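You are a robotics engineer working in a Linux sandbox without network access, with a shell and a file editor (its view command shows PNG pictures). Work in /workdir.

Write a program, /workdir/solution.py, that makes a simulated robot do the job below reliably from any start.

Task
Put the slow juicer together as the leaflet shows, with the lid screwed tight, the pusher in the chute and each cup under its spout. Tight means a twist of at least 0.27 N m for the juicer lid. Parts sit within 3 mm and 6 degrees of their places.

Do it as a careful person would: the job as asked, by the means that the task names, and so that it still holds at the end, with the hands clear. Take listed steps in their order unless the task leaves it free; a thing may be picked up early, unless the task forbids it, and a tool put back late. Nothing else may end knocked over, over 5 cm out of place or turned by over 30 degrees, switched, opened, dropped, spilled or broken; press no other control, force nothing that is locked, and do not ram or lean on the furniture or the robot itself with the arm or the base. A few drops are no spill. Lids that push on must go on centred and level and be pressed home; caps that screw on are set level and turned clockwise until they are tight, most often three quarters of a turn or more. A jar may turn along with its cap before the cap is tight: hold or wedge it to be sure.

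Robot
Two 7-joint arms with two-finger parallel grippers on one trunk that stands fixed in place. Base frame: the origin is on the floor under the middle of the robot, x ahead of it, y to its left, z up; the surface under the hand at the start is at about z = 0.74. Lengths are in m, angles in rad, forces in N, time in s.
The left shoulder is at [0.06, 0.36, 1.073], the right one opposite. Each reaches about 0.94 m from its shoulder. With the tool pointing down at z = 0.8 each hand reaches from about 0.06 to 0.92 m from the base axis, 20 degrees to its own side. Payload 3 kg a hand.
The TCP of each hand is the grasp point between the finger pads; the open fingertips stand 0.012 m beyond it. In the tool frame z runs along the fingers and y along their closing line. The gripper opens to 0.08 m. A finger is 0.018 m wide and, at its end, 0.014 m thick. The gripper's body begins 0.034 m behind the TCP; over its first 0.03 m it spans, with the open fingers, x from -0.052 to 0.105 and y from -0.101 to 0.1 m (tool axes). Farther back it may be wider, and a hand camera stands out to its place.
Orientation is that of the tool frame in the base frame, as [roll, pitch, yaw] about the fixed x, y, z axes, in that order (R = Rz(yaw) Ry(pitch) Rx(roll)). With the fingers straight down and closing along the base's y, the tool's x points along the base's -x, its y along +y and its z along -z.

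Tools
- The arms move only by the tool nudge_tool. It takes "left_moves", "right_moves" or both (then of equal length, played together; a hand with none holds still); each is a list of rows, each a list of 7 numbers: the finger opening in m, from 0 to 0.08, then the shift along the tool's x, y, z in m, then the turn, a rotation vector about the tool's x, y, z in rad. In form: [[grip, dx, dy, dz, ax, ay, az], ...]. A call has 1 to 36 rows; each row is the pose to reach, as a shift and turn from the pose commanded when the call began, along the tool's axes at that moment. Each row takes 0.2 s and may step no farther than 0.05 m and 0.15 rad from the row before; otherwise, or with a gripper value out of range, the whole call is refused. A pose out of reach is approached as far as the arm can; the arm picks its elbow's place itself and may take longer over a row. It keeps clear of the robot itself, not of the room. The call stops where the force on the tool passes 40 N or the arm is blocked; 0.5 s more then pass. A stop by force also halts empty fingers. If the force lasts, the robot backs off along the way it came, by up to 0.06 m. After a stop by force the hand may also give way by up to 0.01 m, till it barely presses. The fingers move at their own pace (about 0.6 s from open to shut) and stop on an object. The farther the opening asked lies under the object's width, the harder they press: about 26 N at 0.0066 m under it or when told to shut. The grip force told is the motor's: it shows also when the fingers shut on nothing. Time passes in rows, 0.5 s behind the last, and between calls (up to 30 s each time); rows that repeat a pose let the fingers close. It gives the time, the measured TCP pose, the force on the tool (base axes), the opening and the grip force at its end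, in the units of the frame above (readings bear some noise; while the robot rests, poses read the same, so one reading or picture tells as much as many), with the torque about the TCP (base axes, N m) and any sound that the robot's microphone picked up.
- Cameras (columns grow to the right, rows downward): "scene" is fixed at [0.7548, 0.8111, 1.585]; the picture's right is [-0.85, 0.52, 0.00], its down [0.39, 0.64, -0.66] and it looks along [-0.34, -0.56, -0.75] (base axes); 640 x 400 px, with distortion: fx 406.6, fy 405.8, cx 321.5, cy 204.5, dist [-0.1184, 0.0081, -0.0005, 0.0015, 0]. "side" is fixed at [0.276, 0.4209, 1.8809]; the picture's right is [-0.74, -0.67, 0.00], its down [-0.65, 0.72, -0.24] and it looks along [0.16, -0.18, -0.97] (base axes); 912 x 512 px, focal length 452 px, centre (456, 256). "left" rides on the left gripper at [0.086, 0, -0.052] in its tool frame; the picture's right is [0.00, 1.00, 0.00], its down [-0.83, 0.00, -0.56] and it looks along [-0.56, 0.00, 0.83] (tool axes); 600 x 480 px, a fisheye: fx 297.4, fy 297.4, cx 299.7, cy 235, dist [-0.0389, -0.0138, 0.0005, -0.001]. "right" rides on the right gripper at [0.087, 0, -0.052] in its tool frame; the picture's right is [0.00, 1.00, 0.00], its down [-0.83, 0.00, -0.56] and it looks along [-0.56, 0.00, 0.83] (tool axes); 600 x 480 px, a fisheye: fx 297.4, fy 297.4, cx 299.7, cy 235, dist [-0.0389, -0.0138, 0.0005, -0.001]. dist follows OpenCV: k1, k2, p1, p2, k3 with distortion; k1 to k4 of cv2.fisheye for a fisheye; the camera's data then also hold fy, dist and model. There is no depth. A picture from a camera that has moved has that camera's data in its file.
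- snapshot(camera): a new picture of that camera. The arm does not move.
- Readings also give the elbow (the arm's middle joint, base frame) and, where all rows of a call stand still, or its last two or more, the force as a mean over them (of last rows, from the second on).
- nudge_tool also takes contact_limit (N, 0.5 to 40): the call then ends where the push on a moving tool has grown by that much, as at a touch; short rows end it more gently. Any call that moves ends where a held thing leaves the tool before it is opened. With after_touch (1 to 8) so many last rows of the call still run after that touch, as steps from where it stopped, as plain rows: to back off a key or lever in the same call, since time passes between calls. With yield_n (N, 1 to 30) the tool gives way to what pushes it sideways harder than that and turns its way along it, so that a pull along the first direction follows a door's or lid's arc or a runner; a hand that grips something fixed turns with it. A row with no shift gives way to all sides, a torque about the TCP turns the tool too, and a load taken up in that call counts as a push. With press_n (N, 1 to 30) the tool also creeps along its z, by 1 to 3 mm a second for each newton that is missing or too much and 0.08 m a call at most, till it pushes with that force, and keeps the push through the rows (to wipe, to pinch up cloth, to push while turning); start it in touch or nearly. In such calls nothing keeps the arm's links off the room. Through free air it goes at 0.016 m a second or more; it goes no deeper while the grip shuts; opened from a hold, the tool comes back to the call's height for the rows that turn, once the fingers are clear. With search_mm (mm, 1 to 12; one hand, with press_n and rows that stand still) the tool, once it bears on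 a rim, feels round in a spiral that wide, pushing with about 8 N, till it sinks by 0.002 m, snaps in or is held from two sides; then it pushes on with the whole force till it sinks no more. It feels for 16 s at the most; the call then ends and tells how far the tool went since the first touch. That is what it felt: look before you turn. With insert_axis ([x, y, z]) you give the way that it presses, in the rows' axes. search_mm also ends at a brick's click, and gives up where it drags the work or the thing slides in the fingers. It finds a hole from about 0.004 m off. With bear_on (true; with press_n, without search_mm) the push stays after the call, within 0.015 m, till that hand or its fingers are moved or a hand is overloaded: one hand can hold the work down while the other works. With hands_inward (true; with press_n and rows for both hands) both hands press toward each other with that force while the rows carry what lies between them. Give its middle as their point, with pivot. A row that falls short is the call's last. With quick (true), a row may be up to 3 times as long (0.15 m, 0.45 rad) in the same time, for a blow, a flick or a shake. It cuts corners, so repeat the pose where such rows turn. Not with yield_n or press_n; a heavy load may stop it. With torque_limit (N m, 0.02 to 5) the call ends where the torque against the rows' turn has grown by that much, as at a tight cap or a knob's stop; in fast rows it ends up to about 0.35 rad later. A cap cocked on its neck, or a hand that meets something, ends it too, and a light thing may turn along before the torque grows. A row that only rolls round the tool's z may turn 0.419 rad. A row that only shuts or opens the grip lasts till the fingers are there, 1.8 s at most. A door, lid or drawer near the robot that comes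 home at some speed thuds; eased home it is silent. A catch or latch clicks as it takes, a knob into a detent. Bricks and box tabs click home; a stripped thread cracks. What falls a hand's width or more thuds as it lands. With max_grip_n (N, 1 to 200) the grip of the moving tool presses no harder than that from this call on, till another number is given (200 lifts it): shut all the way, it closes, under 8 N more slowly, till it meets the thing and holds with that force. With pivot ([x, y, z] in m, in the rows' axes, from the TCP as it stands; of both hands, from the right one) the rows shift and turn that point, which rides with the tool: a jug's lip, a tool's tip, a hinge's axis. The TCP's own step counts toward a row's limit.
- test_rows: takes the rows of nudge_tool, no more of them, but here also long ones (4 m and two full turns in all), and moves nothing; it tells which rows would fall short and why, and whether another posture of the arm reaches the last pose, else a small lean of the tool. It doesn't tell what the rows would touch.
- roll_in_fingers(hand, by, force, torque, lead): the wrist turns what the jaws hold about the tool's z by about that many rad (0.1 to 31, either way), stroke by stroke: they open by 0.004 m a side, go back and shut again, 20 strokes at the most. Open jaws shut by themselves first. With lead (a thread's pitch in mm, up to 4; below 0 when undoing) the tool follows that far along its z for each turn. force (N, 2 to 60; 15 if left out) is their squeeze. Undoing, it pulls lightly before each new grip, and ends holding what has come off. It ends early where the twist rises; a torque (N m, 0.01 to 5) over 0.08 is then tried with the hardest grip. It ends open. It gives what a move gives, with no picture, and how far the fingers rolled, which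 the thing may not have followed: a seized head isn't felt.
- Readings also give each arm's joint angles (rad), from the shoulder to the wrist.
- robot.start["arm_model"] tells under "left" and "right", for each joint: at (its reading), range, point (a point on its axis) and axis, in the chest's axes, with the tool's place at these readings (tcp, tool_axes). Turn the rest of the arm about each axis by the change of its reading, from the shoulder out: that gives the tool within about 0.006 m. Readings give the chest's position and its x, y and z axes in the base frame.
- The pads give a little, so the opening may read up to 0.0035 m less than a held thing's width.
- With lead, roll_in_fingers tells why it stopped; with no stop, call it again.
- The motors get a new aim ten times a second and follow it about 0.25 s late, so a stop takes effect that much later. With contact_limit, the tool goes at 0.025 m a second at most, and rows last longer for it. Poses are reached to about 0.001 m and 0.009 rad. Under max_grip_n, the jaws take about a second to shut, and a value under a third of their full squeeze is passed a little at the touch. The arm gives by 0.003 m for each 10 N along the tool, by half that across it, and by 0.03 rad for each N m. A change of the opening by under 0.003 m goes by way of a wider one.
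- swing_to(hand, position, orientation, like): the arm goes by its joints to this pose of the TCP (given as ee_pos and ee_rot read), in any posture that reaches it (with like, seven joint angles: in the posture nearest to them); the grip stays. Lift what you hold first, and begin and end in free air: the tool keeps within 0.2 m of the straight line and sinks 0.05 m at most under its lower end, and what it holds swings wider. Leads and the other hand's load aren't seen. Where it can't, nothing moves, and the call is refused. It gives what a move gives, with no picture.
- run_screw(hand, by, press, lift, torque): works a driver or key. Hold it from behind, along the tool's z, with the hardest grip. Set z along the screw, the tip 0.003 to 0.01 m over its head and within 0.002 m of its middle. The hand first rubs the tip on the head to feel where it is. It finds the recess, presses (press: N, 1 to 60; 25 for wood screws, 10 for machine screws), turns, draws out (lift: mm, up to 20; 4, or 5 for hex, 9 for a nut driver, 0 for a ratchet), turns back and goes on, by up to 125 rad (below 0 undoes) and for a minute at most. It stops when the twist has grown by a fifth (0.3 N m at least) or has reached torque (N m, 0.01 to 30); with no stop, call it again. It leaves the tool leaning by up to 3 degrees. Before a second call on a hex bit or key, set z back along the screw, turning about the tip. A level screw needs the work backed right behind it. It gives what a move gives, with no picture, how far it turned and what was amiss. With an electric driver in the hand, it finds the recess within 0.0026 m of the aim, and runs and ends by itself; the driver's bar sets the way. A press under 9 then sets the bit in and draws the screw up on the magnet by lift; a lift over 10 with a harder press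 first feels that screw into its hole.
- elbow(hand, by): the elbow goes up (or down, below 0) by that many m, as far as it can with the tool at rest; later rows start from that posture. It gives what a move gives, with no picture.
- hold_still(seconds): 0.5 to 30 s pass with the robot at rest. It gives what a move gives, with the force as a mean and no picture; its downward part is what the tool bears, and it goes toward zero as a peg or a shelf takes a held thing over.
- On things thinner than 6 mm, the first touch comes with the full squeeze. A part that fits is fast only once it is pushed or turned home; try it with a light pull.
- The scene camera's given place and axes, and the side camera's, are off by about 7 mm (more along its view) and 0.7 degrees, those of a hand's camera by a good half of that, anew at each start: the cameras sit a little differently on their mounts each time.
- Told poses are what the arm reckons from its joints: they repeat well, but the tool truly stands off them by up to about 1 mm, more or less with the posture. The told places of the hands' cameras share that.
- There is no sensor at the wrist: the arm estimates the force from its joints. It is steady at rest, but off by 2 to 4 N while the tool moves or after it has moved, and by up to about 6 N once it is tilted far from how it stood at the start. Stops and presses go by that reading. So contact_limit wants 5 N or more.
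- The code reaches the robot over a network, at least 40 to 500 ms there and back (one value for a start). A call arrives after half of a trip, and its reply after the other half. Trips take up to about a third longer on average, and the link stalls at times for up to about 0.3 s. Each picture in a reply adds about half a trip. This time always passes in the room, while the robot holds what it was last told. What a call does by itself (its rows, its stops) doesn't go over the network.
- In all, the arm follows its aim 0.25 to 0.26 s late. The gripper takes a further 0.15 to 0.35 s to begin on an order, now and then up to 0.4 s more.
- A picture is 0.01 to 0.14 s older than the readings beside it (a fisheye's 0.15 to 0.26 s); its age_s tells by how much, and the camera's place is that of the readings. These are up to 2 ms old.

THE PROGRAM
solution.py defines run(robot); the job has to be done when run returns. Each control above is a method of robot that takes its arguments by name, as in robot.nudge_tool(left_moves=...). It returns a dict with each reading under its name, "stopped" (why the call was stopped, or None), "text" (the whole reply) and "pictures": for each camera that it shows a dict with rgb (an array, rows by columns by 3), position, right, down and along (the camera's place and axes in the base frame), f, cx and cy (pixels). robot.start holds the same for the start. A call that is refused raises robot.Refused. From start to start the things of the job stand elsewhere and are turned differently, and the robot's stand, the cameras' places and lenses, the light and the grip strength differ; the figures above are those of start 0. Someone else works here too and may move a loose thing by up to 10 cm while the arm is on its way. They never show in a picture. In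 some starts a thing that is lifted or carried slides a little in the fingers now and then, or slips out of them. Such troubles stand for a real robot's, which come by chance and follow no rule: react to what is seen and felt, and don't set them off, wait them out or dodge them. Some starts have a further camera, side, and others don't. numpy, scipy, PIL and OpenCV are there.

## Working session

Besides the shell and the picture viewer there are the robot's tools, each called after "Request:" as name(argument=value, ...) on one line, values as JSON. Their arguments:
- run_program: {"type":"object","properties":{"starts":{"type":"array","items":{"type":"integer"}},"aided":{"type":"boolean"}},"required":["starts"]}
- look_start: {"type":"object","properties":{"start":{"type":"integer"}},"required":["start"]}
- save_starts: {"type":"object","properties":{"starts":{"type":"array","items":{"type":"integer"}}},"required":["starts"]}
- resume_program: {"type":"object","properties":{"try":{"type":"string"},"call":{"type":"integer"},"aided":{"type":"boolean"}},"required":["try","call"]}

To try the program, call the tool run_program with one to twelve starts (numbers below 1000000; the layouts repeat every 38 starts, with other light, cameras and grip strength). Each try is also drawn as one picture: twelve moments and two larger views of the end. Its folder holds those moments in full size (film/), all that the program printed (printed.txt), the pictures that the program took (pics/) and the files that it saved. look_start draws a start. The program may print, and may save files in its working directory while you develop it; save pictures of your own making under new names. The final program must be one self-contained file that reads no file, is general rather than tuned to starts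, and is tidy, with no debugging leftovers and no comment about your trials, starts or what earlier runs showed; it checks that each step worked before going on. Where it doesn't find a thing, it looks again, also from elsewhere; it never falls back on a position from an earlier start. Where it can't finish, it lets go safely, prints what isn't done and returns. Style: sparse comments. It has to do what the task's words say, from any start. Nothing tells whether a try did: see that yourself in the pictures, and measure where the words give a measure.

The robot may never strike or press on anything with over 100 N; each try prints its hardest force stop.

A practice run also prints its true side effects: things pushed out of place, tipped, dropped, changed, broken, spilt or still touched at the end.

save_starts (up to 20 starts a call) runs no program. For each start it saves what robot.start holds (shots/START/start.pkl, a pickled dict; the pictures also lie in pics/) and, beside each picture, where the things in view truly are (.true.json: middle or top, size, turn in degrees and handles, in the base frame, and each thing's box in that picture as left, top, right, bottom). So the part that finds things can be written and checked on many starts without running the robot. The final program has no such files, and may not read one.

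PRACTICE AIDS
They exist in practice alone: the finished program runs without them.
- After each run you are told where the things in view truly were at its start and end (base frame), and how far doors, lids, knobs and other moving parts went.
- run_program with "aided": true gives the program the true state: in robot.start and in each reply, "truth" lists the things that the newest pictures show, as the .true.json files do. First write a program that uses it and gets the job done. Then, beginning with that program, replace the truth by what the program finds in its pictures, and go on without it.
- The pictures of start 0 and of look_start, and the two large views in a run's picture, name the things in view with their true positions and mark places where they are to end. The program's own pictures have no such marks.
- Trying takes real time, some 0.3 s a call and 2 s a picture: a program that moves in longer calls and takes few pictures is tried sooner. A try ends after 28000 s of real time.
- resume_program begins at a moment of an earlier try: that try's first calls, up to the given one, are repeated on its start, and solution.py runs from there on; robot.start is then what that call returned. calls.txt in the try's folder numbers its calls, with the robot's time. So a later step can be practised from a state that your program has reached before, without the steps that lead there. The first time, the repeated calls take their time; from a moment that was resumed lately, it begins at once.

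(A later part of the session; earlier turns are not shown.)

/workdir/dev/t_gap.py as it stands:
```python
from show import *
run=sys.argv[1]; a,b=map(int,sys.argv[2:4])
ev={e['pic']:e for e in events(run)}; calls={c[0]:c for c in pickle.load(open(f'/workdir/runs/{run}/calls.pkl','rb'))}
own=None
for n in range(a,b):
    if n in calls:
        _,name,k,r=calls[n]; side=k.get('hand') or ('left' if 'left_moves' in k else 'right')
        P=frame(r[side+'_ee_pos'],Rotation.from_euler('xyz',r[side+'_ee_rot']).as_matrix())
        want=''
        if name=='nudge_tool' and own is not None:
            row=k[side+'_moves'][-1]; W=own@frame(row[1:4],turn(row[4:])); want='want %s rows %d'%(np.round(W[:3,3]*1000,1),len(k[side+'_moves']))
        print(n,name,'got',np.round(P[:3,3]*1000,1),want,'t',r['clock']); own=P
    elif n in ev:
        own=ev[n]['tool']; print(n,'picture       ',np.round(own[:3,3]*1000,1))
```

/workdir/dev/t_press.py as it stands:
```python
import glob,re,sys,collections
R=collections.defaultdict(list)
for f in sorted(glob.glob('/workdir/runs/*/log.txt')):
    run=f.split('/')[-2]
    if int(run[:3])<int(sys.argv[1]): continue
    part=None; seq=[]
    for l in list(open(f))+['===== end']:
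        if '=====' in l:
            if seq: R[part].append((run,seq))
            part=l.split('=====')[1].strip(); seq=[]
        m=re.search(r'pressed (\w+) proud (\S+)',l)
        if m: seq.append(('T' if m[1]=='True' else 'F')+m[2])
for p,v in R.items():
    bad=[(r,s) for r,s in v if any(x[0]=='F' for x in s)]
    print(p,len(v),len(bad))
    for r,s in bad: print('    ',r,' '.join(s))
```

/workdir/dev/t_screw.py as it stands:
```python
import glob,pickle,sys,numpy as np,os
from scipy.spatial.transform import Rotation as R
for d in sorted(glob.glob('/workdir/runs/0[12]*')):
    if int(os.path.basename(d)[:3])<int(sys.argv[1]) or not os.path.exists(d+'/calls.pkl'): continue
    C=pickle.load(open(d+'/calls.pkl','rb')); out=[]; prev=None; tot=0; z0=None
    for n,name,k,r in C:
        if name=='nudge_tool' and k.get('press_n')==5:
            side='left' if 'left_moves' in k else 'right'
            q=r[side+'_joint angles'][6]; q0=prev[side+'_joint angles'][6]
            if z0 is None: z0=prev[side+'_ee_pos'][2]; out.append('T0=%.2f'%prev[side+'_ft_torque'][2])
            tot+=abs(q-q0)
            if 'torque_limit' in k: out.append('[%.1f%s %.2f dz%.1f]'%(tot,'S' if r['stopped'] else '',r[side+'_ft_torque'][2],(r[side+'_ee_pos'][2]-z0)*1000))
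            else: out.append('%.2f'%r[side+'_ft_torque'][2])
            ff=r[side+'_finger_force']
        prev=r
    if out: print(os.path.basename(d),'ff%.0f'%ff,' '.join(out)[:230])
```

```bash
cd /workdir; grep -E "=====|pressed|slid|TROUB|False" runs/032_start116/log.txt | cut -c1-170 | awk '/=====/{print;n=0;next} /pressed/{print;next} n++==0{print}'; cd dev; python3 t_gap.py 032_start116 208 240 | head -20; python3 t_screw.py 32
```

```text
 52    71  ===== juice cup
 75   143    gauge p[616.4  25.2  26.9] t0.6 y36 | err[ 1. -0. -0.] true t0 y-164.0 slid [-0.  -0.2 -0.8] [ -1. -10.   2.] s0 0.76 max 0.76 k0 w 54.6
 79   148    pressed True proud 0.5
 82   152  ===== pulp cup
105   190    gauge p[ 615.7 -229.5   26.5] t0.7 y18 | err[-1. -2.  0.] true t1 y-72.0 slid [ 0.2  0.4 -0.2] [ 5. -6.  0.] s0 0.74 max 0.74 k0 w 55.5
111   196    pressed True proud 0.5
114   200  ===== bowl
137   243    gauge p[ 615.2 -100.   167. ] t0.8 y-90 | err[ 1. -0.  0.] true t0 y-91.0 slid [ 0.5 -0.4 -0.9] [-16.   9.   0.] s0 0.46 max 0.46 k0 w 3.3
144   252    pressed False proud 5.5
150   259    pressed True proud 0.1
153   264  ===== seal
175   311    gauge p[ 616.4 -100.1  167.7] t0.7 y-108 | err[ 0. -1. -0.] true t0 y-150.0 slid [-0.4  0.2 -0.1] [-2. -8. -0.] s0 0.81 max 0.81 k0 w 31.2
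179   315    pressed True proud 5.4
182   319  ===== cage
206   365    gauge p[ 615.5 -102.4  188. ] t0.1 y90 | err[ 0. -1. -1.] true t0 y0.0 slid [-0.1 -0.   0.3] [-1. -5. -1.] s0 0.64 max 0.64 k0 w 4.5
210   372    pressed True proud -1.2
213   376  ===== sieve
229   406    gauge p[ 615.9 -101.5  201.4] t0.5 y-0 | err[ 1. -0.  0.] true t0 y-45.0 slid [ 0.8 -0.6  0.4] [ 1. -9.  6.] s0 0.59 max 0.59 k0 w 3.9
235   414    pressed True proud -0.5
238   419  ===== auger
260   466    gauge p[ 446.3 -144.    27. ] t1.8 y21 | err[ 1. -1. -1.] true t1 y-130.0 slid [ 1.4  0.1 -0.7] [-0. 30.  0.] s0 0.60 max 0.60 k0 w 17.1
297   530    pressed True proud -1.2
300   533  ===== lid
316   564    gauge p[ 614.8 -102.8  202.8] t0.5 y162 | err[ 1. -2. -0.] true t0 y93.0 slid [-0.   0.1 -0. ] [ -0. -10.   0.] s0 0.51 max 0.51 k0 w 45.0
331   597    pressed True proud -4.9
334   601  ===== pusher
352   631    gauge p[ 615.7 -100.5  283.9] t0.3 y36 | err[ 1. -2. -0.] true t0 y-106.0 slid [-1.   0.2  0.1] [-3. -0. -2.] s0 0.56 max 0.58 k0 w 23.7
358   639    pressed True proud -0.6
208 picture        [ 659.2 -100.8  967.5]
209 nudge_tool got [ 658.3 -100.5  912.5] want [ 659.7 -101.2  910.6] rows 16 t 371.9
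210 picture        [ 659.7 -101.1  912.5]
211 nudge_tool got [ 658.6 -100.4  910.5] want [ 659.7 -101.1  912.5] rows 2 t 374.2
212 nudge_tool got [ 658.1 -100.2  970.4] want [ 658.6 -100.4  970.5] rows 6 t 376.1
213 picture        [ 659.3 -100.9  971. ]
214 nudge_tool got [447.3 128.4 909.2] want [448.6 127.6 910.2] rows 10 t 379.5
215 nudge_tool got [448.  127.5 910.4] want [447.7 128.2 910.2] rows 2 t 380.5
216 picture        [449.3 127.  910.2]
217 nudge_tool got [428.   98.4 910.6] want [429.   97.7 910.2] rows 12 t 384.0
218 nudge_tool got [428.   98.7 909.8] want [428.1  98.3 910.2] rows 2 t 385.1
219 picture        [429.1  98.  909.8]
220 nudge_tool got [421.2  95.3 891.8] want [422.2  95.3 892. ] rows 14 t 391.2
221 nudge_tool got [420.4  95.9 877.8] want [421.3  96.  877.7] rows 2 t 392.5
223 nudge_tool got [420.9  97.2 863.2] want [420.5  96.3 863.1] rows 2 t 393.9
224 nudge_tool got [421.1  95.6 828.3] want [421.1  96.3 827.8] rows 3 t 396.0
225 nudge_tool got [421.1  95.6 828.4] want [421.1  95.6 828.3] rows 2 t 397.5
226 nudge_tool got [420.8  95.9 845.6] want [421.1  95.6 846.4] rows 3 t 398.8
227 nudge_tool got [ 575.2 -100.1 1020.5] want [ 575.5 -100.8 1019. ] rows 16 t 404.4
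228 nudge_tool got [ 576.9 -100.9 1018.8] want [ 575.5 -100.8 1019. ] rows 2 t 405.5
```

Request:
run_program(starts=[92,124,125,126,127,128,129,131,132,133,134,137], aided=true)

```text
start 92: the program ran to its end; ended at 790 s after 420 calls; force stops 0; side effects: none; picture: runs/033_start92/film.png
truly, at the start (base frame, m): juice cup middle [0.314, -0.282, 0.79], turned -152.0 degrees; pulp cup middle [0.322, -0.089, 0.779], turned 32.0 degrees; juicer bowl middle [0.54, 0.387, 0.777], turned -179.0 degrees; shaft seal middle [0.426, -0.427, 0.753], turned -134.0 degrees; wiper cage middle [0.309, 0.257, 0.782], turned 27.0 degrees; sieve basket middle [0.315, 0.04, 0.778], turned 44.0 degrees; auger middle [0.328, -0.476, 0.782], turned 87.0 degrees; pusher middle [0.545, -0.373, 0.785], turned 15.0 degrees; juicer lid middle [0.528, -0.222, 0.804], turned -176.0 degrees; slow juicer base middle [0.465, 0.0, 0.808], turned -90.0 degrees; bearing block middle [0.745, 0.277, 1.419], turned -90.0 degrees; slow juicer leaflet middle [0.734, 0.037, 0.873], turned -89.0 degrees; bearing block middle [0.787, 0.277, 1.419], turned -90.0 degrees; juicer lid board middle [0.409, -0.289, 0.745], turned -93.0 degrees; juicer basket board middle [0.404, 0.318, 0.745], turned -89.0 degrees
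truly, at the end (base frame, m): juice cup middle [0.465, 0.091, 0.787], turned -127.0 degrees; pulp cup middle [0.465, -0.092, 0.787], turned 57.0 degrees; juicer bowl middle [0.465, 0.0, 0.871], turned -91.0 degrees; shaft seal middle [0.465, -0.001, 0.854], turned -109.0 degrees; wiper cage middle [0.466, -0.001, 0.88], turned -2.0 degrees; sieve basket middle [0.466, -0.002, 0.887], turned -13.0 degrees; auger middle [0.465, 0.0, 0.901], turned -91.0 degrees; pusher middle [0.466, -0.001, 0.985], turned 54.0 degrees; juicer lid middle [0.465, 0.0, 0.94], turned 86.0 degrees

start 124: the program ran to its end; ended at 675 s after 373 calls; force stops 0; side effects: none; picture: runs/033_start124/film.png
truly, at the start (base frame, m): juice cup middle [0.624, -0.358, 0.779], turned 10.0 degrees; pulp cup middle [0.296, -0.211, 0.79], turned 111.0 degrees; juicer bowl middle [0.494, 0.399, 0.777], turned 94.0 degrees; shaft seal middle [0.28, -0.29, 0.751], turned 56.0 degrees; wiper cage middle [0.338, 0.421, 0.782], turned -166.0 degrees; sieve basket middle [0.271, -0.076, 0.778], turned -118.0 degrees; auger middle [0.485, -0.462, 0.782], turned -61.0 degrees; pusher middle [0.347, -0.459, 0.774], turned -152.0 degrees; juicer lid middle [0.423, -0.253, 0.804], turned -105.0 degrees; bearing block middle [0.745, 0.277, 1.419], turned -90.0 degrees; thumb nut middle [0.755, -0.337, 1.419], turned -90.0 degrees; bearing block middle [0.787, 0.277, 1.419], turned -90.0 degrees; slow juicer leaflet middle [0.778, -0.018, 0.873], turned -87.0 degrees; juicer basket board middle [0.435, 0.316, 0.745], turned -88.0 degrees; slow juicer base middle [0.465, 0.0, 0.808], turned -90.0 degrees; juicer lid board middle [0.44, -0.292, 0.745], turned -90.0 degrees
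truly, at the end (base frame, m): juice cup middle [0.464, 0.093, 0.787], turned 57.0 degrees; pulp cup middle [0.465, -0.093, 0.787], turned 14.0 degrees; juicer bowl middle [0.465, 0.0, 0.871], turned -91.0 degrees; shaft seal middle [0.465, -0.001, 0.854], turned -146.0 degrees; wiper cage middle [0.465, 0.001, 0.88], turned 92.0 degrees; sieve basket middle [0.465, -0.001, 0.887], turned -87.0 degrees; auger middle [0.465, 0.0, 0.901], turned -29.0 degrees; pusher middle [0.465, -0.001, 0.985], turned -83.0 degrees; juicer lid middle [0.465, 0.0, 0.94], turned 154.0 degrees

start 125: the program ran to its end; ended at 974 s after 488 calls; force stops 0; side effects: none; picture: runs/033_start125/film.png
truly, at the start (base frame, m): juice cup middle [0.68, -0.13, 0.779], turned 104.0 degrees; pulp cup middle [0.453, -0.334, 0.79], turned 76.0 degrees; juicer bowl middle [0.717, 0.377, 0.777], turned 63.0 degrees; shaft seal middle [0.423, -0.027, 0.745], turned -108.0 degrees; wiper cage middle [0.549, 0.291, 0.782], turned -35.0 degrees; sieve basket middle [0.432, 0.097, 0.778], turned 32.0 degrees; auger middle [0.63, -0.468, 0.782], turned -102.0 degrees; pusher middle [0.602, -0.189, 0.785], turned 6.0 degrees; juicer lid middle [0.652, -0.319, 0.804], turned -16.0 degrees; bearing block middle [0.845, 0.277, 1.419], turned -90.0 degrees; juicer basket board middle [0.566, 0.329, 0.745], turned -85.0 degrees; juicer lid board middle [0.54, -0.292, 0.745], turned -90.0 degrees; bearing block middle [0.887, 0.277, 1.419], turned -90.0 degrees; slow juicer base middle [0.565, 0.0, 0.808], turned -90.0 degrees
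truly, at the end (base frame, m): juice cup middle [0.565, 0.091, 0.787], turned 86.0 degrees; pulp cup middle [0.565, -0.091, 0.787], turned 124.0 degrees; juicer bowl middle [0.565, -0.001, 0.871], turned -91.0 degrees; shaft seal middle [0.565, 0.0, 0.854], turned -84.0 degrees; wiper cage middle [0.565, 0.0, 0.88], turned -90.0 degrees; sieve basket middle [0.565, -0.002, 0.887], turned 2.0 degrees; auger middle [0.565, 0.0, 0.901], turned -31.0 degrees; pusher middle [0.565, 0.0, 0.985], turned 107.0 degrees; juicer lid middle [0.565, -0.001, 0.94], turned -124.0 degrees
juice cup: the juice cup slipped out of the fingers
juice cup: the juice cup slipped out of the fingers
juice cup: the juice cup slipped out of the fingers
pusher: the pusher slipped out of the fingers

start 126: the program ran to its end; ended at 658 s after 328 calls; force stops 0; side effects: none; picture: runs/033_start126/film.png
truly, at the start (base frame, m): juice cup middle [0.372, -0.403, 0.779], turned 82.0 degrees; pulp cup middle [0.428, -0.001, 0.779], turned 134.0 degrees; juicer bowl middle [0.642, 0.319, 0.777], turned 74.0 degrees; shaft seal middle [0.613, -0.516, 0.745], turned 124.0 degrees; wiper cage middle [0.464, 0.434, 0.782], turned 8.0 degrees; sieve basket middle [0.401, 0.282, 0.789], turned 98.0 degrees; auger middle [0.414, -0.163, 0.793], turned -13.0 degrees; pusher middle [0.58, -0.403, 0.774], turned 72.0 degrees; juicer lid middle [0.569, -0.203, 0.804], turned 150.0 degrees; slow juicer base middle [0.565, 0.05, 0.808], turned -90.0 degrees; juicer lid board middle [0.54, -0.242, 0.745], turned -90.0 degrees; juicer basket board middle [0.521, 0.332, 0.745], turned -87.0 degrees; thumb nut middle [0.855, -0.287, 1.419], turned -90.0 degrees; thumb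 nut middle [0.855, -0.347, 1.419], turned -90.0 degrees; slow juicer leaflet middle [0.88, 0.084, 0.873], turned -96.0 degrees
truly, at the end (base frame, m): juice cup middle [0.565, 0.145, 0.787], turned 171.0 degrees; pulp cup middle [0.566, -0.042, 0.787], turned -174.0 degrees; juicer bowl middle [0.565, 0.05, 0.871], turned -91.0 degrees; shaft seal middle [0.565, 0.05, 0.854], turned -36.0 degrees; wiper cage middle [0.565, 0.05, 0.88], turned -1.0 degrees; sieve basket middle [0.564, 0.049, 0.887], turned 81.0 degrees; auger middle [0.565, 0.05, 0.901], turned 30.0 degrees; pusher middle [0.564, 0.049, 0.985], turned 109.0 degrees; juicer lid middle [0.565, 0.05, 0.94], turned 59.0 degrees

start 127: the program ran to its end; ended at 704 s after 395 calls; force stops 0; side effects: none; picture: runs/033_start127/film.png
truly, at the start (base frame, m): juice cup middle [0.351, -0.26, 0.79], turned 92.0 degrees; pulp cup middle [0.677, -0.374, 0.779], turned 169.0 degrees; juicer bowl middle [0.62, 0.291, 0.777], turned 38.0 degrees; shaft seal middle [0.329, -0.349, 0.754], turned 145.0 degrees; wiper cage middle [0.364, 0.323, 0.782], turned 114.0 degrees; sieve basket middle [0.37, 0.093, 0.778], turned -80.0 degrees; auger middle [0.414, -0.503, 0.793], turned -137.0 degrees; pusher middle [0.301, -0.523, 0.774], turned 144.0 degrees; juicer lid middle [0.523, -0.295, 0.804], turned -16.0 degrees; slow juicer base middle [0.515, -0.05, 0.808], turned -90.0 degrees; juicer basket board middle [0.504, 0.252, 0.745], turned -92.0 degrees; juicer lid board middle [0.482, -0.378, 0.745], turned -94.0 degrees
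truly, at the end (base frame, m): juice cup middle [0.515, 0.042, 0.787], turned 133.0 degrees; pulp cup middle [0.516, -0.142, 0.787], turned -119.0 degrees; juicer bowl middle [0.515, -0.051, 0.871], turned -91.0 degrees; shaft seal middle [0.516, -0.051, 0.854], turned 102.0 degrees; wiper cage middle [0.515, -0.051, 0.88], turned 89.0 degrees; sieve basket middle [0.516, -0.051, 0.887], turned -91.0 degrees; auger middle [0.515, -0.05, 0.901], turned -91.0 degrees; pusher middle [0.515, -0.051, 0.985], turned -137.0 degrees; juicer lid middle [0.515, -0.051, 0.94], turned -123.0 degrees
sieve: the sieve slipped out of the fingers

start 128: the program ran to its end; ended at 600 s after 313 calls; force stops 0; side effects: none; picture: runs/033_start128/film.png
truly, at the start (base frame, m): juice cup middle [0.469, -0.249, 0.779], turned -41.0 degrees; pulp cup middle [0.701, -0.505, 0.784], turned -26.0 degrees; juicer bowl middle [0.789, 0.245, 0.777], turned -179.0 degrees; shaft seal middle [0.65, -0.226, 0.756], turned 65.0 degrees; wiper cage middle [0.494, 0.362, 0.778], turned 129.0 degrees; sieve basket middle [0.606, 0.188, 0.789], turned 162.0 degrees; auger middle [0.843, -0.342, 0.782], turned -16.0 degrees; pusher middle [0.84, -0.48, 0.774], turned -138.0 degrees; juicer lid middle [0.718, -0.364, 0.804], turned 29.0 degrees; juicer lid board middle [0.66, -0.353, 0.745], turned -86.0 degrees; slow juicer base middle [0.665, -0.05, 0.808], turned -90.0 degrees; juicer basket board middle [0.641, 0.236, 0.745], turned -86.0 degrees
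truly, at the end (base frame, m): juice cup middle [0.665, 0.042, 0.787], turned -176.0 degrees; pulp cup middle [0.666, -0.142, 0.787], turned 21.0 degrees; juicer bowl middle [0.665, -0.05, 0.871], turned -91.0 degrees; shaft seal middle [0.665, -0.051, 0.854], turned 55.0 degrees; wiper cage middle [0.665, -0.051, 0.88], turned 88.0 degrees; sieve basket middle [0.665, -0.052, 0.887], turned 144.0 degrees; auger middle [0.665, -0.05, 0.901], turned -29.0 degrees; pusher middle [0.666, -0.051, 0.985], turned -104.0 degrees; juicer lid middle [0.665, -0.05, 0.94], turned -72.0 degrees

start 129: the program ran to its end; ended at 657 s after 384 calls; force stops 0; side effects: none; picture: runs/033_start129/film.png
truly, at the start (base frame, m): juice cup middle [0.741, 0.09, 0.779], turned -25.0 degrees; pulp cup middle [0.497, -0.361, 0.779], turned -83.0 degrees; juicer bowl middle [0.694, 0.52, 0.777], turned -56.0 degrees; shaft seal middle [0.853, -0.159, 0.745], turned -75.0 degrees; wiper cage middle [0.533, 0.505, 0.782], turned -69.0 degrees; sieve basket middle [0.499, 0.367, 0.789], turned -42.0 degrees; auger middle [0.664, -0.302, 0.793], turned 5.0 degrees; pusher middle [0.465, -0.258, 0.785], turned 145.0 degrees; juicer lid middle [0.457, 0.077, 0.793], turned -168.0 degrees; slow juicer base middle [0.615, 0.1, 0.808], turned -90.0 degrees; juicer lid board middle [0.572, -0.18, 0.745], turned -87.0 degrees
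truly, at the end (base frame, m): juice cup middle [0.616, 0.192, 0.787], turned 40.0 degrees; pulp cup middle [0.614, 0.008, 0.787], turned -59.0 degrees; juicer bowl middle [0.615, 0.099, 0.871], turned -91.0 degrees; shaft seal middle [0.615, 0.1, 0.854], turned -44.0 degrees; wiper cage middle [0.615, 0.1, 0.88], turned -92.0 degrees; sieve basket middle [0.614, 0.099, 0.887], turned -72.0 degrees; auger middle [0.615, 0.1, 0.901], turned 31.0 degrees; pusher middle [0.615, 0.1, 0.985], turned 177.0 degrees; juicer lid middle [0.615, 0.099, 0.94], turned 114.0 degrees

start 131: the program ran to its end; ended at 613 s after 321 calls; force stops 0; side effects: none; picture: runs/033_start131/film.png
truly, at the start (base frame, m): juice cup middle [0.486, -0.52, 0.779], turned 18.0 degrees; pulp cup middle [0.57, -0.4, 0.79], turned 123.0 degrees; juicer bowl middle [0.596, 0.214, 0.777], turned 156.0 degrees; shaft seal middle [0.589, -0.594, 0.745], turned -89.0 degrees; wiper cage middle [0.496, 0.373, 0.782], turned 77.0 degrees; sieve basket middle [0.416, -0.063, 0.778], turned 179.0 degrees; auger middle [0.693, -0.161, 0.782], turned -167.0 degrees; pusher middle [0.372, -0.427, 0.774], turned 123.0 degrees; juicer lid middle [0.46, -0.26, 0.804], turned -83.0 degrees; juicer lid board middle [0.553, -0.331, 0.745], turned -89.0 degrees; slow juicer base middle [0.565, -0.05, 0.808], turned -90.0 degrees; juicer basket board middle [0.568, 0.27, 0.745], turned -95.0 degrees; slow juicer leaflet middle [0.877, -0.088, 0.873], turned -88.0 degrees; bearing block middle [0.845, 0.227, 1.419], turned -90.0 degrees
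truly, at the end (base frame, m): juice cup middle [0.565, 0.043, 0.787], turned 60.0 degrees; pulp cup middle [0.565, -0.142, 0.787], turned 176.0 degrees; juicer bowl middle [0.565, -0.051, 0.871], turned -91.0 degrees; shaft seal middle [0.565, -0.051, 0.854], turned 54.0 degrees; wiper cage middle [0.565, -0.052, 0.88], turned -1.0 degrees; sieve basket middle [0.566, -0.05, 0.887], turned -130.0 degrees; auger middle [0.565, -0.05, 0.901], turned 145.0 degrees; pusher middle [0.565, -0.051, 0.985], turned 167.0 degrees; juicer lid middle [0.565, -0.051, 0.94], turned 167.0 degrees

start 132: the program ran to its end; ended at 731 s after 418 calls; force stops 0; side effects: none; picture: runs/033_start132/film.png
truly, at the start (base frame, m): juice cup middle [0.585, -0.292, 0.79], turned 134.0 degrees; pulp cup middle [0.424, -0.518, 0.779], turned -164.0 degrees; juicer bowl middle [0.661, 0.289, 0.777], turned 80.0 degrees; shaft seal middle [0.606, -0.55, 0.745], turned 143.0 degrees; wiper cage middle [0.458, 0.33, 0.782], turned -159.0 degrees; sieve basket middle [0.462, 0.205, 0.789], turned -8.0 degrees; auger middle [0.695, -0.153, 0.782], turned -27.0 degrees; pusher middle [0.441, -0.402, 0.785], turned -57.0 degrees; juicer lid middle [0.722, -0.373, 0.8], turned -118.0 degrees; slow juicer base middle [0.565, -0.05, 0.808], turned -90.0 degrees; juicer basket board middle [0.555, 0.246, 0.745], turned -83.0 degrees; juicer lid board middle [0.54, -0.342, 0.745], turned -90.0 degrees; slow juicer leaflet middle [0.867, -0.053, 0.873], turned -94.0 degrees
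truly, at the end (base frame, m): juice cup middle [0.565, 0.042, 0.787], turned 146.0 degrees; pulp cup middle [0.565, -0.142, 0.787], turned -112.0 degrees; juicer bowl middle [0.565, -0.05, 0.871], turned -91.0 degrees; shaft seal middle [0.565, -0.051, 0.854], turned 137.0 degrees; wiper cage middle [0.566, -0.051, 0.88], turned 89.0 degrees; sieve basket middle [0.565, -0.052, 0.887], turned -22.0 degrees; auger middle [0.565, -0.05, 0.901], turned -96.0 degrees; pusher middle [0.566, -0.05, 0.985], turned -29.0 degrees; juicer lid middle [0.565, -0.05, 0.94], turned 138.0 degrees
juice cup: the juice cup slipped out of the fingers
cage: the cage slipped out of the fingers
cage: the cage slipped out of the fingers

start 133: the program ran to its end; ended at 721 s after 402 calls; force stops 0; side effects: none; picture: runs/033_start133/film.png
truly, at the start (base frame, m): juice cup middle [0.339, -0.239, 0.779], turned -58.0 degrees; pulp cup middle [0.644, -0.472, 0.779], turned -48.0 degrees; juicer bowl middle [0.505, 0.17, 0.777], turned 37.0 degrees; shaft seal middle [0.345, -0.581, 0.745], turned 94.0 degrees; wiper cage middle [0.3, 0.165, 0.782], turned -78.0 degrees; sieve basket middle [0.3, -0.088, 0.778], turned 96.0 degrees; auger middle [0.42, -0.535, 0.793], turned -17.0 degrees; pusher middle [0.275, -0.47, 0.774], turned -2.0 degrees; juicer lid middle [0.583, -0.587, 0.799], turned -101.0 degrees; slow juicer leaflet middle [0.788, -0.117, 0.873], turned -90.0 degrees; slow juicer base middle [0.465, -0.1, 0.808], turned -90.0 degrees; juicer lid board middle [0.459, -0.428, 0.745], turned -98.0 degrees; juicer basket board middle [0.407, 0.207, 0.745], turned -89.0 degrees
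truly, at the end (base frame, m): juice cup middle [0.466, -0.007, 0.787], turned -62.0 degrees; pulp cup middle [0.465, -0.192, 0.787], turned 18.0 degrees; juicer bowl middle [0.466, -0.1, 0.871], turned -91.0 degrees; shaft seal middle [0.465, -0.099, 0.854], turned 165.0 degrees; wiper cage middle [0.466, -0.1, 0.88], turned -91.0 degrees; sieve basket middle [0.465, -0.099, 0.887], turned 148.0 degrees; auger middle [0.465, -0.1, 0.901], turned 30.0 degrees; pusher middle [0.466, -0.1, 0.985], turned 79.0 degrees; juicer lid middle [0.466, -0.1, 0.94], turned -160.0 degrees
seal: the fingers missed the seal

start 134: the program ran to its end; ended at 659 s after 376 calls; force stops 0; side effects: none; picture: runs/033_start134/film.png
truly, at the start (base frame, m): juice cup middle [0.356, 0.071, 0.779], turned -6.0 degrees; pulp cup middle [0.333, -0.334, 0.779], turned -29.0 degrees; juicer bowl middle [0.576, 0.225, 0.777], turned 155.0 degrees; shaft seal middle [0.313, -0.184, 0.745], turned 113.0 degrees; wiper cage middle [0.401, 0.369, 0.782], turned -119.0 degrees; sieve basket middle [0.371, 0.219, 0.789], turned 158.0 degrees; auger middle [0.427, -0.38, 0.793], turned 58.0 degrees; pusher middle [0.413, -0.18, 0.785], turned 180.0 degrees; juicer lid middle [0.615, -0.258, 0.804], turned -175.0 degrees; juicer basket board middle [0.488, 0.297, 0.745], turned -96.0 degrees; bearing block middle [0.795, 0.277, 1.419], turned -90.0 degrees; slow juicer leaflet middle [0.792, 0.029, 0.873], turned -90.0 degrees; bearing block middle [0.837, 0.277, 1.419], turned -90.0 degrees; slow juicer base middle [0.515, 0.0, 0.808], turned -90.0 degrees; mash pan middle [0.855, 0.373, 1.433], turned -90.0 degrees; juicer lid board middle [0.515, -0.289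, 0.745], turned -93.0 degrees
truly, at the end (base frame, m): juice cup middle [0.516, 0.092, 0.787], turned -46.0 degrees; pulp cup middle [0.515, -0.095, 0.787], turned -132.0 degrees; juicer bowl middle [0.515, -0.001, 0.871], turned -91.0 degrees; shaft seal middle [0.514, -0.001, 0.854], turned 122.0 degrees; wiper cage middle [0.514, -0.001, 0.88], turned 179.0 degrees; sieve basket middle [0.514, -0.001, 0.887], turned 142.0 degrees; auger middle [0.515, 0.0, 0.901], turned 93.0 degrees; pusher middle [0.516, 0.0, 0.985], turned -154.0 degrees; juicer lid middle [0.515, -0.001, 0.94], turned 88.0 degrees
bowl: the bowl has moved

start 137: the program ran to its end; ended at 759 s after 421 calls; force stops 0; side effects: none; picture: runs/033_start137/film.png
truly, at the start (base frame, m): juice cup middle [0.432, -0.475, 0.779], turned 115.0 degrees; pulp cup middle [0.285, -0.127, 0.779], turned -144.0 degrees; juicer bowl middle [0.526, 0.237, 0.777], turned 16.0 degrees; shaft seal middle [0.266, -0.261, 0.745], turned -136.0 degrees; wiper cage middle [0.421, 0.424, 0.782], turned 38.0 degrees; sieve basket middle [0.286, 0.085, 0.778], turned 92.0 degrees; auger middle [0.703, -0.37, 0.768], turned 84.0 degrees; pusher middle [0.509, -0.373, 0.785], turned 151.0 degrees; juicer lid middle [0.542, -0.241, 0.804], turned 102.0 degrees; slow juicer base middle [0.465, 0.0, 0.808], turned -90.0 degrees; thumb nut middle [0.755, -0.337, 1.419], turned -90.0 degrees; thumb nut middle [0.755, -0.397, 1.419], turned -90.0 degrees; slow juicer leaflet middle [0.788, -0.009, 0.873], turned -88.0 degrees; juicer basket board middle [0.439, 0.295, 0.745], turned -96.0 degrees; juicer lid board middle [0.466, -0.287, 0.745], turned -88.0 degrees; thumb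 nut middle [0.815, -0.397, 1.419], turned -90.0 degrees
truly, at the end (base frame, m): juice cup middle [0.465, 0.093, 0.787], turned 158.0 degrees; pulp cup middle [0.465, -0.092, 0.787], turned 91.0 degrees; juicer bowl middle [0.465, -0.001, 0.871], turned -91.0 degrees; shaft seal middle [0.464, 0.0, 0.854], turned -49.0 degrees; wiper cage middle [0.464, 0.0, 0.88], turned -2.0 degrees; sieve basket middle [0.464, -0.001, 0.887], turned 54.0 degrees; auger middle [0.465, 0.0, 0.901], turned -26.0 degrees; pusher middle [0.465, 0.0, 0.985], turned -167.0 degrees; juicer lid middle [0.465, -0.001, 0.94], turned 0.0 degrees
cage: the cage slipped out of the fingers
```

```bash
cd /workdir && ls && wc -l src/* && cat dev/build.py
```

```text
dev
final_v1.py
pics
runs
shots
solution.py
src
src_v1
src_v2
src_v3
src_v4
src_v5
src_v6
start0
v
   95 src/a_head.py
   80 src/b_shape.py
  186 src/c_view.py
  315 src/d_parts.py
  221 src/e_arm.py
  293 src/f_plan.py
  441 src/g_job.py
 1631 total
"""build.py [final] | [resume RUN PART] [stop PART]"""
import sys, glob, pickle, base64, zlib
a=sys.argv[1:]
s=''.join(open(f).read() for f in sorted(glob.glob('/workdir/src/*.py')))
if 'final' not in a:
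    n,state,start=0,'',''
    if 'resume' in a:
        run,part=a[a.index('resume')+1:][:2]
        n,st=pickle.load(open(f'/workdir/runs/{run}/states.pkl','rb'))[part]
        state=base64.b64encode(zlib.compress(pickle.dumps(st))).decode()
        s0=pickle.load(open(f'/workdir/shots/{int(run.split("start")[1])%38%20}/start.pkl','rb'))
        start=base64.b64encode(zlib.compress(pickle.dumps({**{k:s0[k] for k in ('arm_model','chest position','chest axes')},'pictures':{c:{k:s0['pictures'][c][k] for k in ('position','right','down','along')} for c in ('left','right')}}))).decode()
        print('resume',run,'call',n)
    stop=a[a.index('stop')+1] if 'stop' in a else ''
    s+=f'\nKNOCK = {a[a.index("knock")+1].split(",") if "knock" in a else []!r}\n'
    s+=f'\nDROPS = {a[a.index("drop")+1].split(",") if "drop" in a else []!r}\n'
    s+=f'\nRESUME_CALL, RESUME_STATE, START, STOP_AFTER = {n}, {state!r}, {start!r}, {stop!r}\n'+open('/workdir/dev/debug.py').read()
open('/workdir/solution.py','w').write(s); compile(s,'s','exec'); print(len(s.split('\n')),'lines')
```

```bash
cd /workdir/dev && python3 t_press.py 32 2>&1 | tail -30; python3 t_screw.py 33 2>&1 | tail -30
```

```text
juice cup 13 0
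pulp cup 13 0
bowl 13 2
     032_start116 F5.5 T0.1
     033_start127 F5.9 T1.0
seal 13 0
cage 13 0
sieve 13 0
auger 13 0
lid 13 2
     033_start134 F9.6 F10.0 F9.7 T-4.3
     033_start137 F8.3 F8.6 F9.1 T-4.5
pusher 13 0
```

```bash
cd /workdir && cat src/a_head.py src/b_shape.py src/c_view.py
```

```text
"""Assembles the slow juicer: cups, bowl, seal, cage, sieve, auger, lid, pusher.

The hand cameras find each part by fitting its outline; the same fit measures how a part lies in the fingers.
"""
from collections import Counter, namedtuple
from contextlib import suppress
from itertools import product

import cv2
import numpy as np
from scipy.ndimage import gaussian_filter, grey_closing, maximum_filter1d
from scipy.sparse.csgraph import dijkstra
from scipy.spatial.transform import Rotation

MM = 0.001
TABLE = 0.74
BOARD = 0.011
UP = np.array([0.0, 0.0, 1.0])
DOWN = np.diag([-1.0, 1.0, -1.0])


# ---------------------------------------------------------------- geometry

def turn(vector):
    return cv2.Rodrigues(np.array(vector, float))[0]


def turn_of(R):
    return Rotation.from_matrix(R).as_rotvec()


def unit(v):
    return v / (np.linalg.norm(v, axis=-1, keepdims=True) + 1e-12)


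def wrap(angle, period=2 * np.pi):
    return (angle + period / 2) % period - period / 2


def frame(p=(0, 0, 0), R=np.eye(3)):
    T = np.eye(4)
    T[:3, :3], T[:3, 3] = R, p
    return T


def inverse(T):
    return frame(-T[:3, :3].T @ T[:3, 3], T[:3, :3].T)


def apply(T, points):
    return points @ T[:3, :3].T + T[:3, 3]


def spin(angle):
    return frame(R=turn([0, 0, angle]))


def shifted(T, shift):
    return frame(T[:3, 3] + shift, T[:3, :3])


def raised(T, height):
    return shifted(T, UP * height)


def along(T, distance):
    return shifted(T, T[:3, 2] * distance)


def tilt_of(T):
    return np.arccos(np.clip(T[2, 2], -1, 1))


def yaw_of(T):
    return np.arctan2(T[1, 0] - T[0, 1], T[0, 0] + T[1, 1])


def skyward(T):
    """The direction round the frame's own z in which its side faces up."""
    return np.arctan2(T[2, 1], T[2, 0])


def pointing(yaw, pitch=0.0):
    return turn([0, 0, yaw]) @ turn([0, -pitch, 0]) @ DOWN


def between(A, B, t):
    R = A[:3, :3] @ turn(t * turn_of(A[:3, :3].T @ B[:3, :3]))
    return frame(A[:3, 3] + t * (B[:3, 3] - A[:3, 3]), R)


def box_corners(box):
    return np.array(np.meshgrid(*np.reshape(box, (3, 2)))).reshape(3, -1).T


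# ---------------------------------------------------------------- shapes

class Shape:
    """Turned profiles [(r, z), ...] and boxes (x0, x1, y0, y1, z0, z1), in mm, standing on z = 0."""

    def __init__(self, profiles=(), boxes=(), rings=(), clear=False, pitch=3.0):
        self.profiles = [np.array(p, float) * MM for p in profiles]
        self.boxes = [np.reshape(b, (3, 2)) * MM for b in boxes]
        self.clear, self.pitch = clear, pitch * MM
        self.radius = max([p[:, 0].max() for p in self.profiles], default=0.0)
        self.height = max([p[:, 1].max() for p in self.profiles] + [b[2, 1] for b in self.boxes])
        self.middle = UP * self.height / 2
        self.walls, creases = [], []
        filled = np.zeros((640, 320), np.uint8)
        for p in self.profiles:
            cv2.fillPoly(filled, [np.int32(np.round(p * 2000 + [0, 160]))], 1)
            step = np.roll(p, -1, 0) - p
            normals = unit(np.c_[step[:, 1], -step[:, 0]])
            for k in np.flatnonzero(p[:, 0] > 0):
                self.walls.append((p[k], step[k], normals[k]))
                creases.append(self._circle(*p[k], normals[k - 1], normals[k]))
        for y, r, z in rings:
            creases.append(self._circle(r * MM, z * MM, [0, 1], [0, -1]) + np.r_[0, y * MM, np.zeros(10)])
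        creases += [line for box in self.boxes for line in self._box_lines(box)]
        self.creases = np.vstack(creases)
        self.reach = np.linalg.norm(self.creases[:, :3] - self.middle, axis=1).max()
        outside, inside = (cv2.distanceTransform(m, cv2.DIST_L2, 5) for m in (1 - filled, filled))
        self.field = np.minimum(outside - inside, 400) / 2000

    def _circle(self, r, z, first, second):
        a = np.linspace(0, 2 * np.pi, int(2 * np.pi * r / self.pitch) + 6, endpoint=False)[:, None]
        out = np.hstack([np.cos(a), np.sin(a), 0 * a])
        return np.hstack([out * r + UP * z, np.cross(UP, out)] + [out * n[0] + UP * n[1] for n in (first, second)])

    def _box_lines(self, box):
        for k in range(3):
            i, j = (k + 1) % 3, (k + 2) % 3
            for a, b in ((0, 0), (0, 1), (1, 0), (1, 1)):
                line = np.zeros((max(1, int(np.ptp(box[k]) / self.pitch)), 12))
                line[:, k] = box[k, 0] + np.ptp(box[k]) * (np.arange(len(line)) + 0.5) / len(line)
                line[:, [i, j, 3 + k, 6 + i, 9 + j]] = box[i, a], box[j, b], 1, 2 * a - 1, 2 * b - 1
                yield line

    def distance(self, points):
        r, z = np.hypot(points[..., 0], points[..., 1]), points[..., 2]
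        d = self.field[np.clip(z * 2000 + 160.5, 0, 639).astype(int), np.minimum(r * 2000 + 0.5, 319).astype(int)]
        for box in self.boxes:
            over = np.maximum(box[:, 0] - points, points - box[:, 1])
            d = np.minimum(d, np.linalg.norm(np.maximum(over, 0), axis=-1) + np.minimum(over.max(-1), 0))
        return d

    def outline(self, eye):
        """Points, tangents and weights of the edges that show from this place."""
        points, tangents, first, second = np.split(self.creases, 4, 1)
        facing = [((eye - points) * n).sum(1) > 0 for n in (first, second)]
        weights = np.where(facing[0] != facing[1], 1.0, 0.35 * (facing[0] | self.clear))
        for start, step, (nr, nz) in self.walls:
            count = int(np.linalg.norm(step) / self.pitch)
            cos = (nr * start[0] + nz * (start[1] - eye[2])) / (nr * np.hypot(*eye[:2]) + 1e-12)
            for side in (-1, 1) if count and abs(cos) < 0.97 else ():
                a = np.arctan2(eye[1], eye[0]) + side * np.arccos(cos)
                plane = np.array([[np.cos(a), np.sin(a), 0], UP])
                line = (start + step * (np.arange(count)[:, None] + 0.5) / count) @ plane
                points, weights = np.vstack([points, line]), np.r_[weights, np.ones(count)]
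                tangents = np.vstack([tangents, np.tile(unit(step @ plane), (count, 1))])
        points, tangents, weights = (v[weights > 0] for v in (points, tangents, weights))
        shows = ~self.hides(points, eye)
        return points[shows], tangents[shows], weights[shows]

    def hides(self, points, eye):
        hidden, left = np.zeros(len(points), bool), np.arange(0 if self.clear else len(points))
        way, gone = unit(points - eye), np.linalg.norm(points - eye, axis=1) - 0.002
        for _ in range(30):
            if len(left):
                d = self.distance(eye + way[left] * gone[left, None])
                hidden[left], gone[left] = d < -0.0007, gone[left] - np.maximum(d, 0.0012)
                left = left[~hidden[left] & (gone[left] > 0)]
        return hidden


# ---------------------------------------------------------------- pictures

def finger_boxes(opening):
    for side in (-1, 1):
        for x, y0, y1, z0, z1 in ((9, 0, 14, -5, 12), (10, 7, 20, -14, -5), (10.5, 9, 26, -34, -14)):
            y = sorted(side * (opening / 2 + v * MM) for v in (y0, y1))
            yield np.array([-x * MM, x * MM, *y, z0 * MM, z1 * MM])


def told_pose(picture):
    axes = np.array([picture[k] for k in ('right', 'down', 'along')]).T
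    return frame(picture['position'], turn(turn_of(axes)))


class View:
    """A hand camera's picture. The mount is the camera's true pose in its told frame; screens may hide other parts.

    A tone is log brightness, red over green and green over blue, each relative to the table's wood.
    """

    def __init__(self, picture, tool, opening, mount, screens=()):
        self.told, self.screens = told_pose(picture), screens
        self.f, self.centre = picture['f'], np.array([picture['cx'], picture['cy']])
        self.lens, self.tool, self.opening = picture['dist'], tool, opening
        rgb = cv2.GaussianBlur(np.float32(picture['rgb']), (0, 0), 0.7)
        level = cv2.GaussianBlur(rgb, (0, 0), 3) + 30
        mix = np.float32([[1 / 3, 1 / 3, 1 / 3], [1, 0, -1], [0.5, -1, 0.5]]).T
        self.slopes = [cv2.Scharr(rgb, -1, *d) / (32 * level) @ mix for d in ((1, 0), (0, 1))]
        self.lit = np.zeros(rgb.shape[:2], np.uint8)
        cv2.circle(self.lit, np.int32(self.centre), int(self.f * 0.98), 1, -1)
        self.noise = 0.012 + 1.2 * np.median(np.linalg.norm(self.slopes[0], axis=2)[self.lit > 0])
        gx, gy = self.slopes
        grain = ((gx + 1j * gy) ** 2).sum(-1) / ((gx ** 2 + gy ** 2).sum(-1) + 2 * self.noise ** 2)
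        self.grain = gaussian_filter(grain * self.lit, 1.5)
        tone = np.log(rgb + 12) @ np.float32([[1 / 3, 1 / 3, 1 / 3], [1, -1, 0], [0, 1, -1]]).T
        warm = tone[(self.lit > 0) & (tone[..., 1] + tone[..., 2] > 0.25)]
        self.tone = tone - np.median(warm[warm[:, 0] >= np.median(warm[:, 0])], 0) if len(warm) else tone
        self.mount(mount)

    def mount(self, mount):
        self.pose = self.told @ mount
        self.place, self.inward = self.pose[:3, 3], inverse(self.pose)
        hand = np.zeros_like(self.lit)
        for box in finger_boxes(self.opening):
            cv2.fillConvexPoly(hand, cv2.convexHull(np.int32(self.project(apply(self.tool, box_corners(box))))), 1)
        body = np.linspace([0.024, -0.104, -0.034], [0.024, 0.104, -0.034], 20)
        edge = self.project(apply(self.tool, body))
        cv2.fillPoly(hand, [np.int32(np.vstack([edge, edge[[-1, 0]] + [0, 999]]))], 1)
        free = self.lit & (1 - hand)
        self.free = cv2.erode(free, np.ones((5, 5), np.uint8), borderValue=0, borderType=cv2.BORDER_CONSTANT)

    def cover(self, shape, pose):
        hull = cv2.convexHull(np.int32(self.project(apply(pose, shape.creases[:, :3]))))
        cv2.fillConvexPoly(self.free, hull, 0)
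        cv2.polylines(self.free, [hull], True, 0, 5)

    def project(self, points):
        q = apply(self.inward, points)
        r = np.hypot(q[..., 0], q[..., 1]) + 1e-9
        a = np.arctan2(r, q[..., 2])
        k, s = self.lens, np.minimum(a * a, 1.7)
        bent = a * (1 + s * (k[0] + s * (k[1] + s * (k[2] + s * k[3]))))
        return self.centre + q[..., :2] * (self.f * bent / r)[..., None]

    def pick(self, image, uv):
        u, v = (np.clip(uv[..., k] + 0.5, 0, image.shape[1 - k] - 1).astype(int) for k in (0, 1))
        return image[v, u]

    def sees(self, points):
        return self.pick(self.free, self.project(points)) > 0

    def sample(self, image, points):
        uv = np.float32(self.project(points))
        return cv2.remap(image, uv[..., 0], uv[..., 1], cv2.INTER_LINEAR), self.pick(self.free, uv)

    def shows(self, points, shape):
        """Which of these points of a shape are in the picture and not behind another part."""
        shows, rays = self.sees(points), unit(points - self.place)
        for screen in self.screens:
            if screen.pose is not None and shape not in (screen.shape, screen.round, screen.detail, screen.lugs):
                near = shows & (np.linalg.norm(np.cross(rays, screen.centre() - self.place), axis=1) < screen.shape.reach)
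                if near.any():
                    inward = inverse(screen.pose)
                    shows[near] = ~screen.shape.hides(apply(inward, points[near]), apply(inward, self.place))
        return shows

    def edges(self, shape, pose):
        points, tangents, weights = shape.outline(apply(inverse(pose), self.place))
        keep = self.shows(apply(pose, points), shape)
        return points[keep], tangents[keep], weights[keep]

    def share_shown(self, shape, pose):
        return len(self.edges(shape, pose)[0]) / (len(shape.outline(apply(inverse(pose), self.place))[0]) + 1)

    def match(self, points, tangents, spread):
        """For each edge point: the way across it (pixels per metre), the offset of the picture's edge, its support."""
        ray = points - self.place
        across, scale = unit(np.cross(ray, tangents)), self.f / np.linalg.norm(ray, axis=1, keepdims=True)
        uv, beside, ahead = self.project(np.stack([points, points + across / scale, points + tangents * 1e-4]))
        t = unit(ahead - uv)
        n = np.c_[-t[:, 1], t[:, 0]]
        n *= ((beside - uv) * n).sum(1, keepdims=True)
        step = max(0.5, spread / 5)
        s = np.arange(-13, 14) * step
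        line = np.float32(uv[:, None] + s[:, None] * n[:, None])
        gx, gy = (cv2.remap(g, line[..., 0], line[..., 1], cv2.INTER_LINEAR) for g in self.slopes)
        tx, ty = np.float32(t.T[:, :, None, None])
        strong, stray = np.linalg.norm(gy * tx - gx * ty, axis=2), np.linalg.norm(gx * tx + gy * ty, axis=2)
        a, b, c = strong[:, :-2], strong[:, 1:-1], strong[:, 2:]
        offset = s[1:-1] + step * 0.5 * (a - c) / np.minimum(a - 2 * b + c, -1e-9)
        power = (np.maximum(b - 1.5 * stray[:, 1:-1], 0) * ((b >= a) & (b > c))) ** 2
        offset = np.where(power > 0, offset, 0)
        weight = power / (power + self.noise ** 2) * np.exp(-0.5 * (offset / spread) ** 2)
        return across * scale, (weight * offset).sum(1) / (weight.sum(1) + 1e-9), weight.max(1)


def nudged(T, step):
    return frame(T[:3, 3] + step[:3], turn(step[3:]) @ T[:3, :3])


def normal_equations(view, edges, pose, spread, pivots):
    points, tangents, weights = edges
    points = apply(pose, points)
    across, offset, support = view.match(points, tangents @ pose[:3, :3].T, spread)
    J = np.hstack([np.hstack([across, np.cross(points - pivot, across)]) for pivot in pivots])
    weighted = J * (weights * support / (support + 0.15) / (4 + spread ** 2))[:, None]
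    return weighted.T @ J, weighted.T @ offset


def fit(shape, pose, views, spreads=(5, 4, 3, 2, 1.5, 1, 1), freedom=(0.02,) * 3 + (0.3,) * 3, axes=np.eye(3)):
    """Moves the shape onto the pictures' edges; freedom says how far it may shift and turn along the axes."""
    basis = np.kron(np.eye(2), axes)
    stiffness = basis @ np.diag(np.array(freedom) ** -2.0) @ basis.T
    centred, gone = pose @ frame(shape.middle), np.zeros(6)
    for k, spread in enumerate(spreads):
        if k % 3 == 0:
            edges = [view.edges(shape, pose) for view in views]
        H, b = stiffness.copy(), -stiffness @ gone
        for view, e in zip(views, edges):
            if len(e[0]):
                dH, db = normal_equations(view, e, pose, spread, [centred[:3, 3]])
                H, b = H + dH, b + db
        step = 1.3 * np.linalg.solve(H, b)
        centred, gone = nudged(centred, step), gone + step
        pose = centred @ frame(-shape.middle)
    return pose


def support(shape, pose, views):
    """The share of the shape's edges that the pictures confirm."""
    found, total = 0.0, 8.0
    for view in views:
        points, tangents, weights = view.edges(shape, pose)
        if len(points):
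            found += weights @ view.match(apply(pose, points), tangents @ pose[:3, :3].T, 1.0)[2]
            total += weights.sum()
    return found / total


def follow(shape, expected, others, view, margin, freedom, axes=np.eye(3)):
    """Support and pose of the fit near the expected pose, or of one farther off that is better by the margin."""
    poses = [fit(shape, expected, [view], (3, 2, 1.5, 1, 1), freedom, axes)]
    poses += [fit(shape, pose, [view], (10, 8, 6, 4, 3, 2, 1.5, 1, 1), freedom, axes) for pose in [expected] + others]
    scores = np.array([support(shape, pose, [view]) for pose in poses])
    best = scores.argmax() if scores.max() > scores[0] + margin else 0
    return scores[best], poses[best]


def calibrate(shape, pose, views, spreads=(8, 8, 7, 6, 5, 4, 4, 3, 3, 2, 2, 1.5, 1.5, 1, 1, 1, 0.8, 0.8)):
    """Finds the camera's mount and the pose of a standing shape together."""
    stiffness = np.diag(np.array([0.02, 0.02, 0.0004, 0.001, 0.001, 0.1] + [0.005] * 3 + [0.008] * 3) ** -2.0)
    mount, gone = np.eye(4), np.zeros(12)
    for spread in spreads:
        H, b = stiffness.copy(), -stiffness @ gone
        for view in views:
            view.mount(mount)
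            dH, db = normal_equations(view, view.edges(shape, pose), pose, spread, [pose[:3, 3], view.place])
            basis = np.kron(np.diag([1, 1, 0, 0]), np.eye(3)) - np.kron(np.diag([0, 0, 1, 1]), view.told[:3, :3])
            H, b = H + basis.T @ dH @ basis, b + basis.T @ db
        step = 1.3 * np.linalg.solve(H, b)
        pose, mount, gone = nudged(pose, step[:6]), nudged(mount, step[6:]), gone + step
    for view in views:
        view.mount(mount)
    return pose, mount
```

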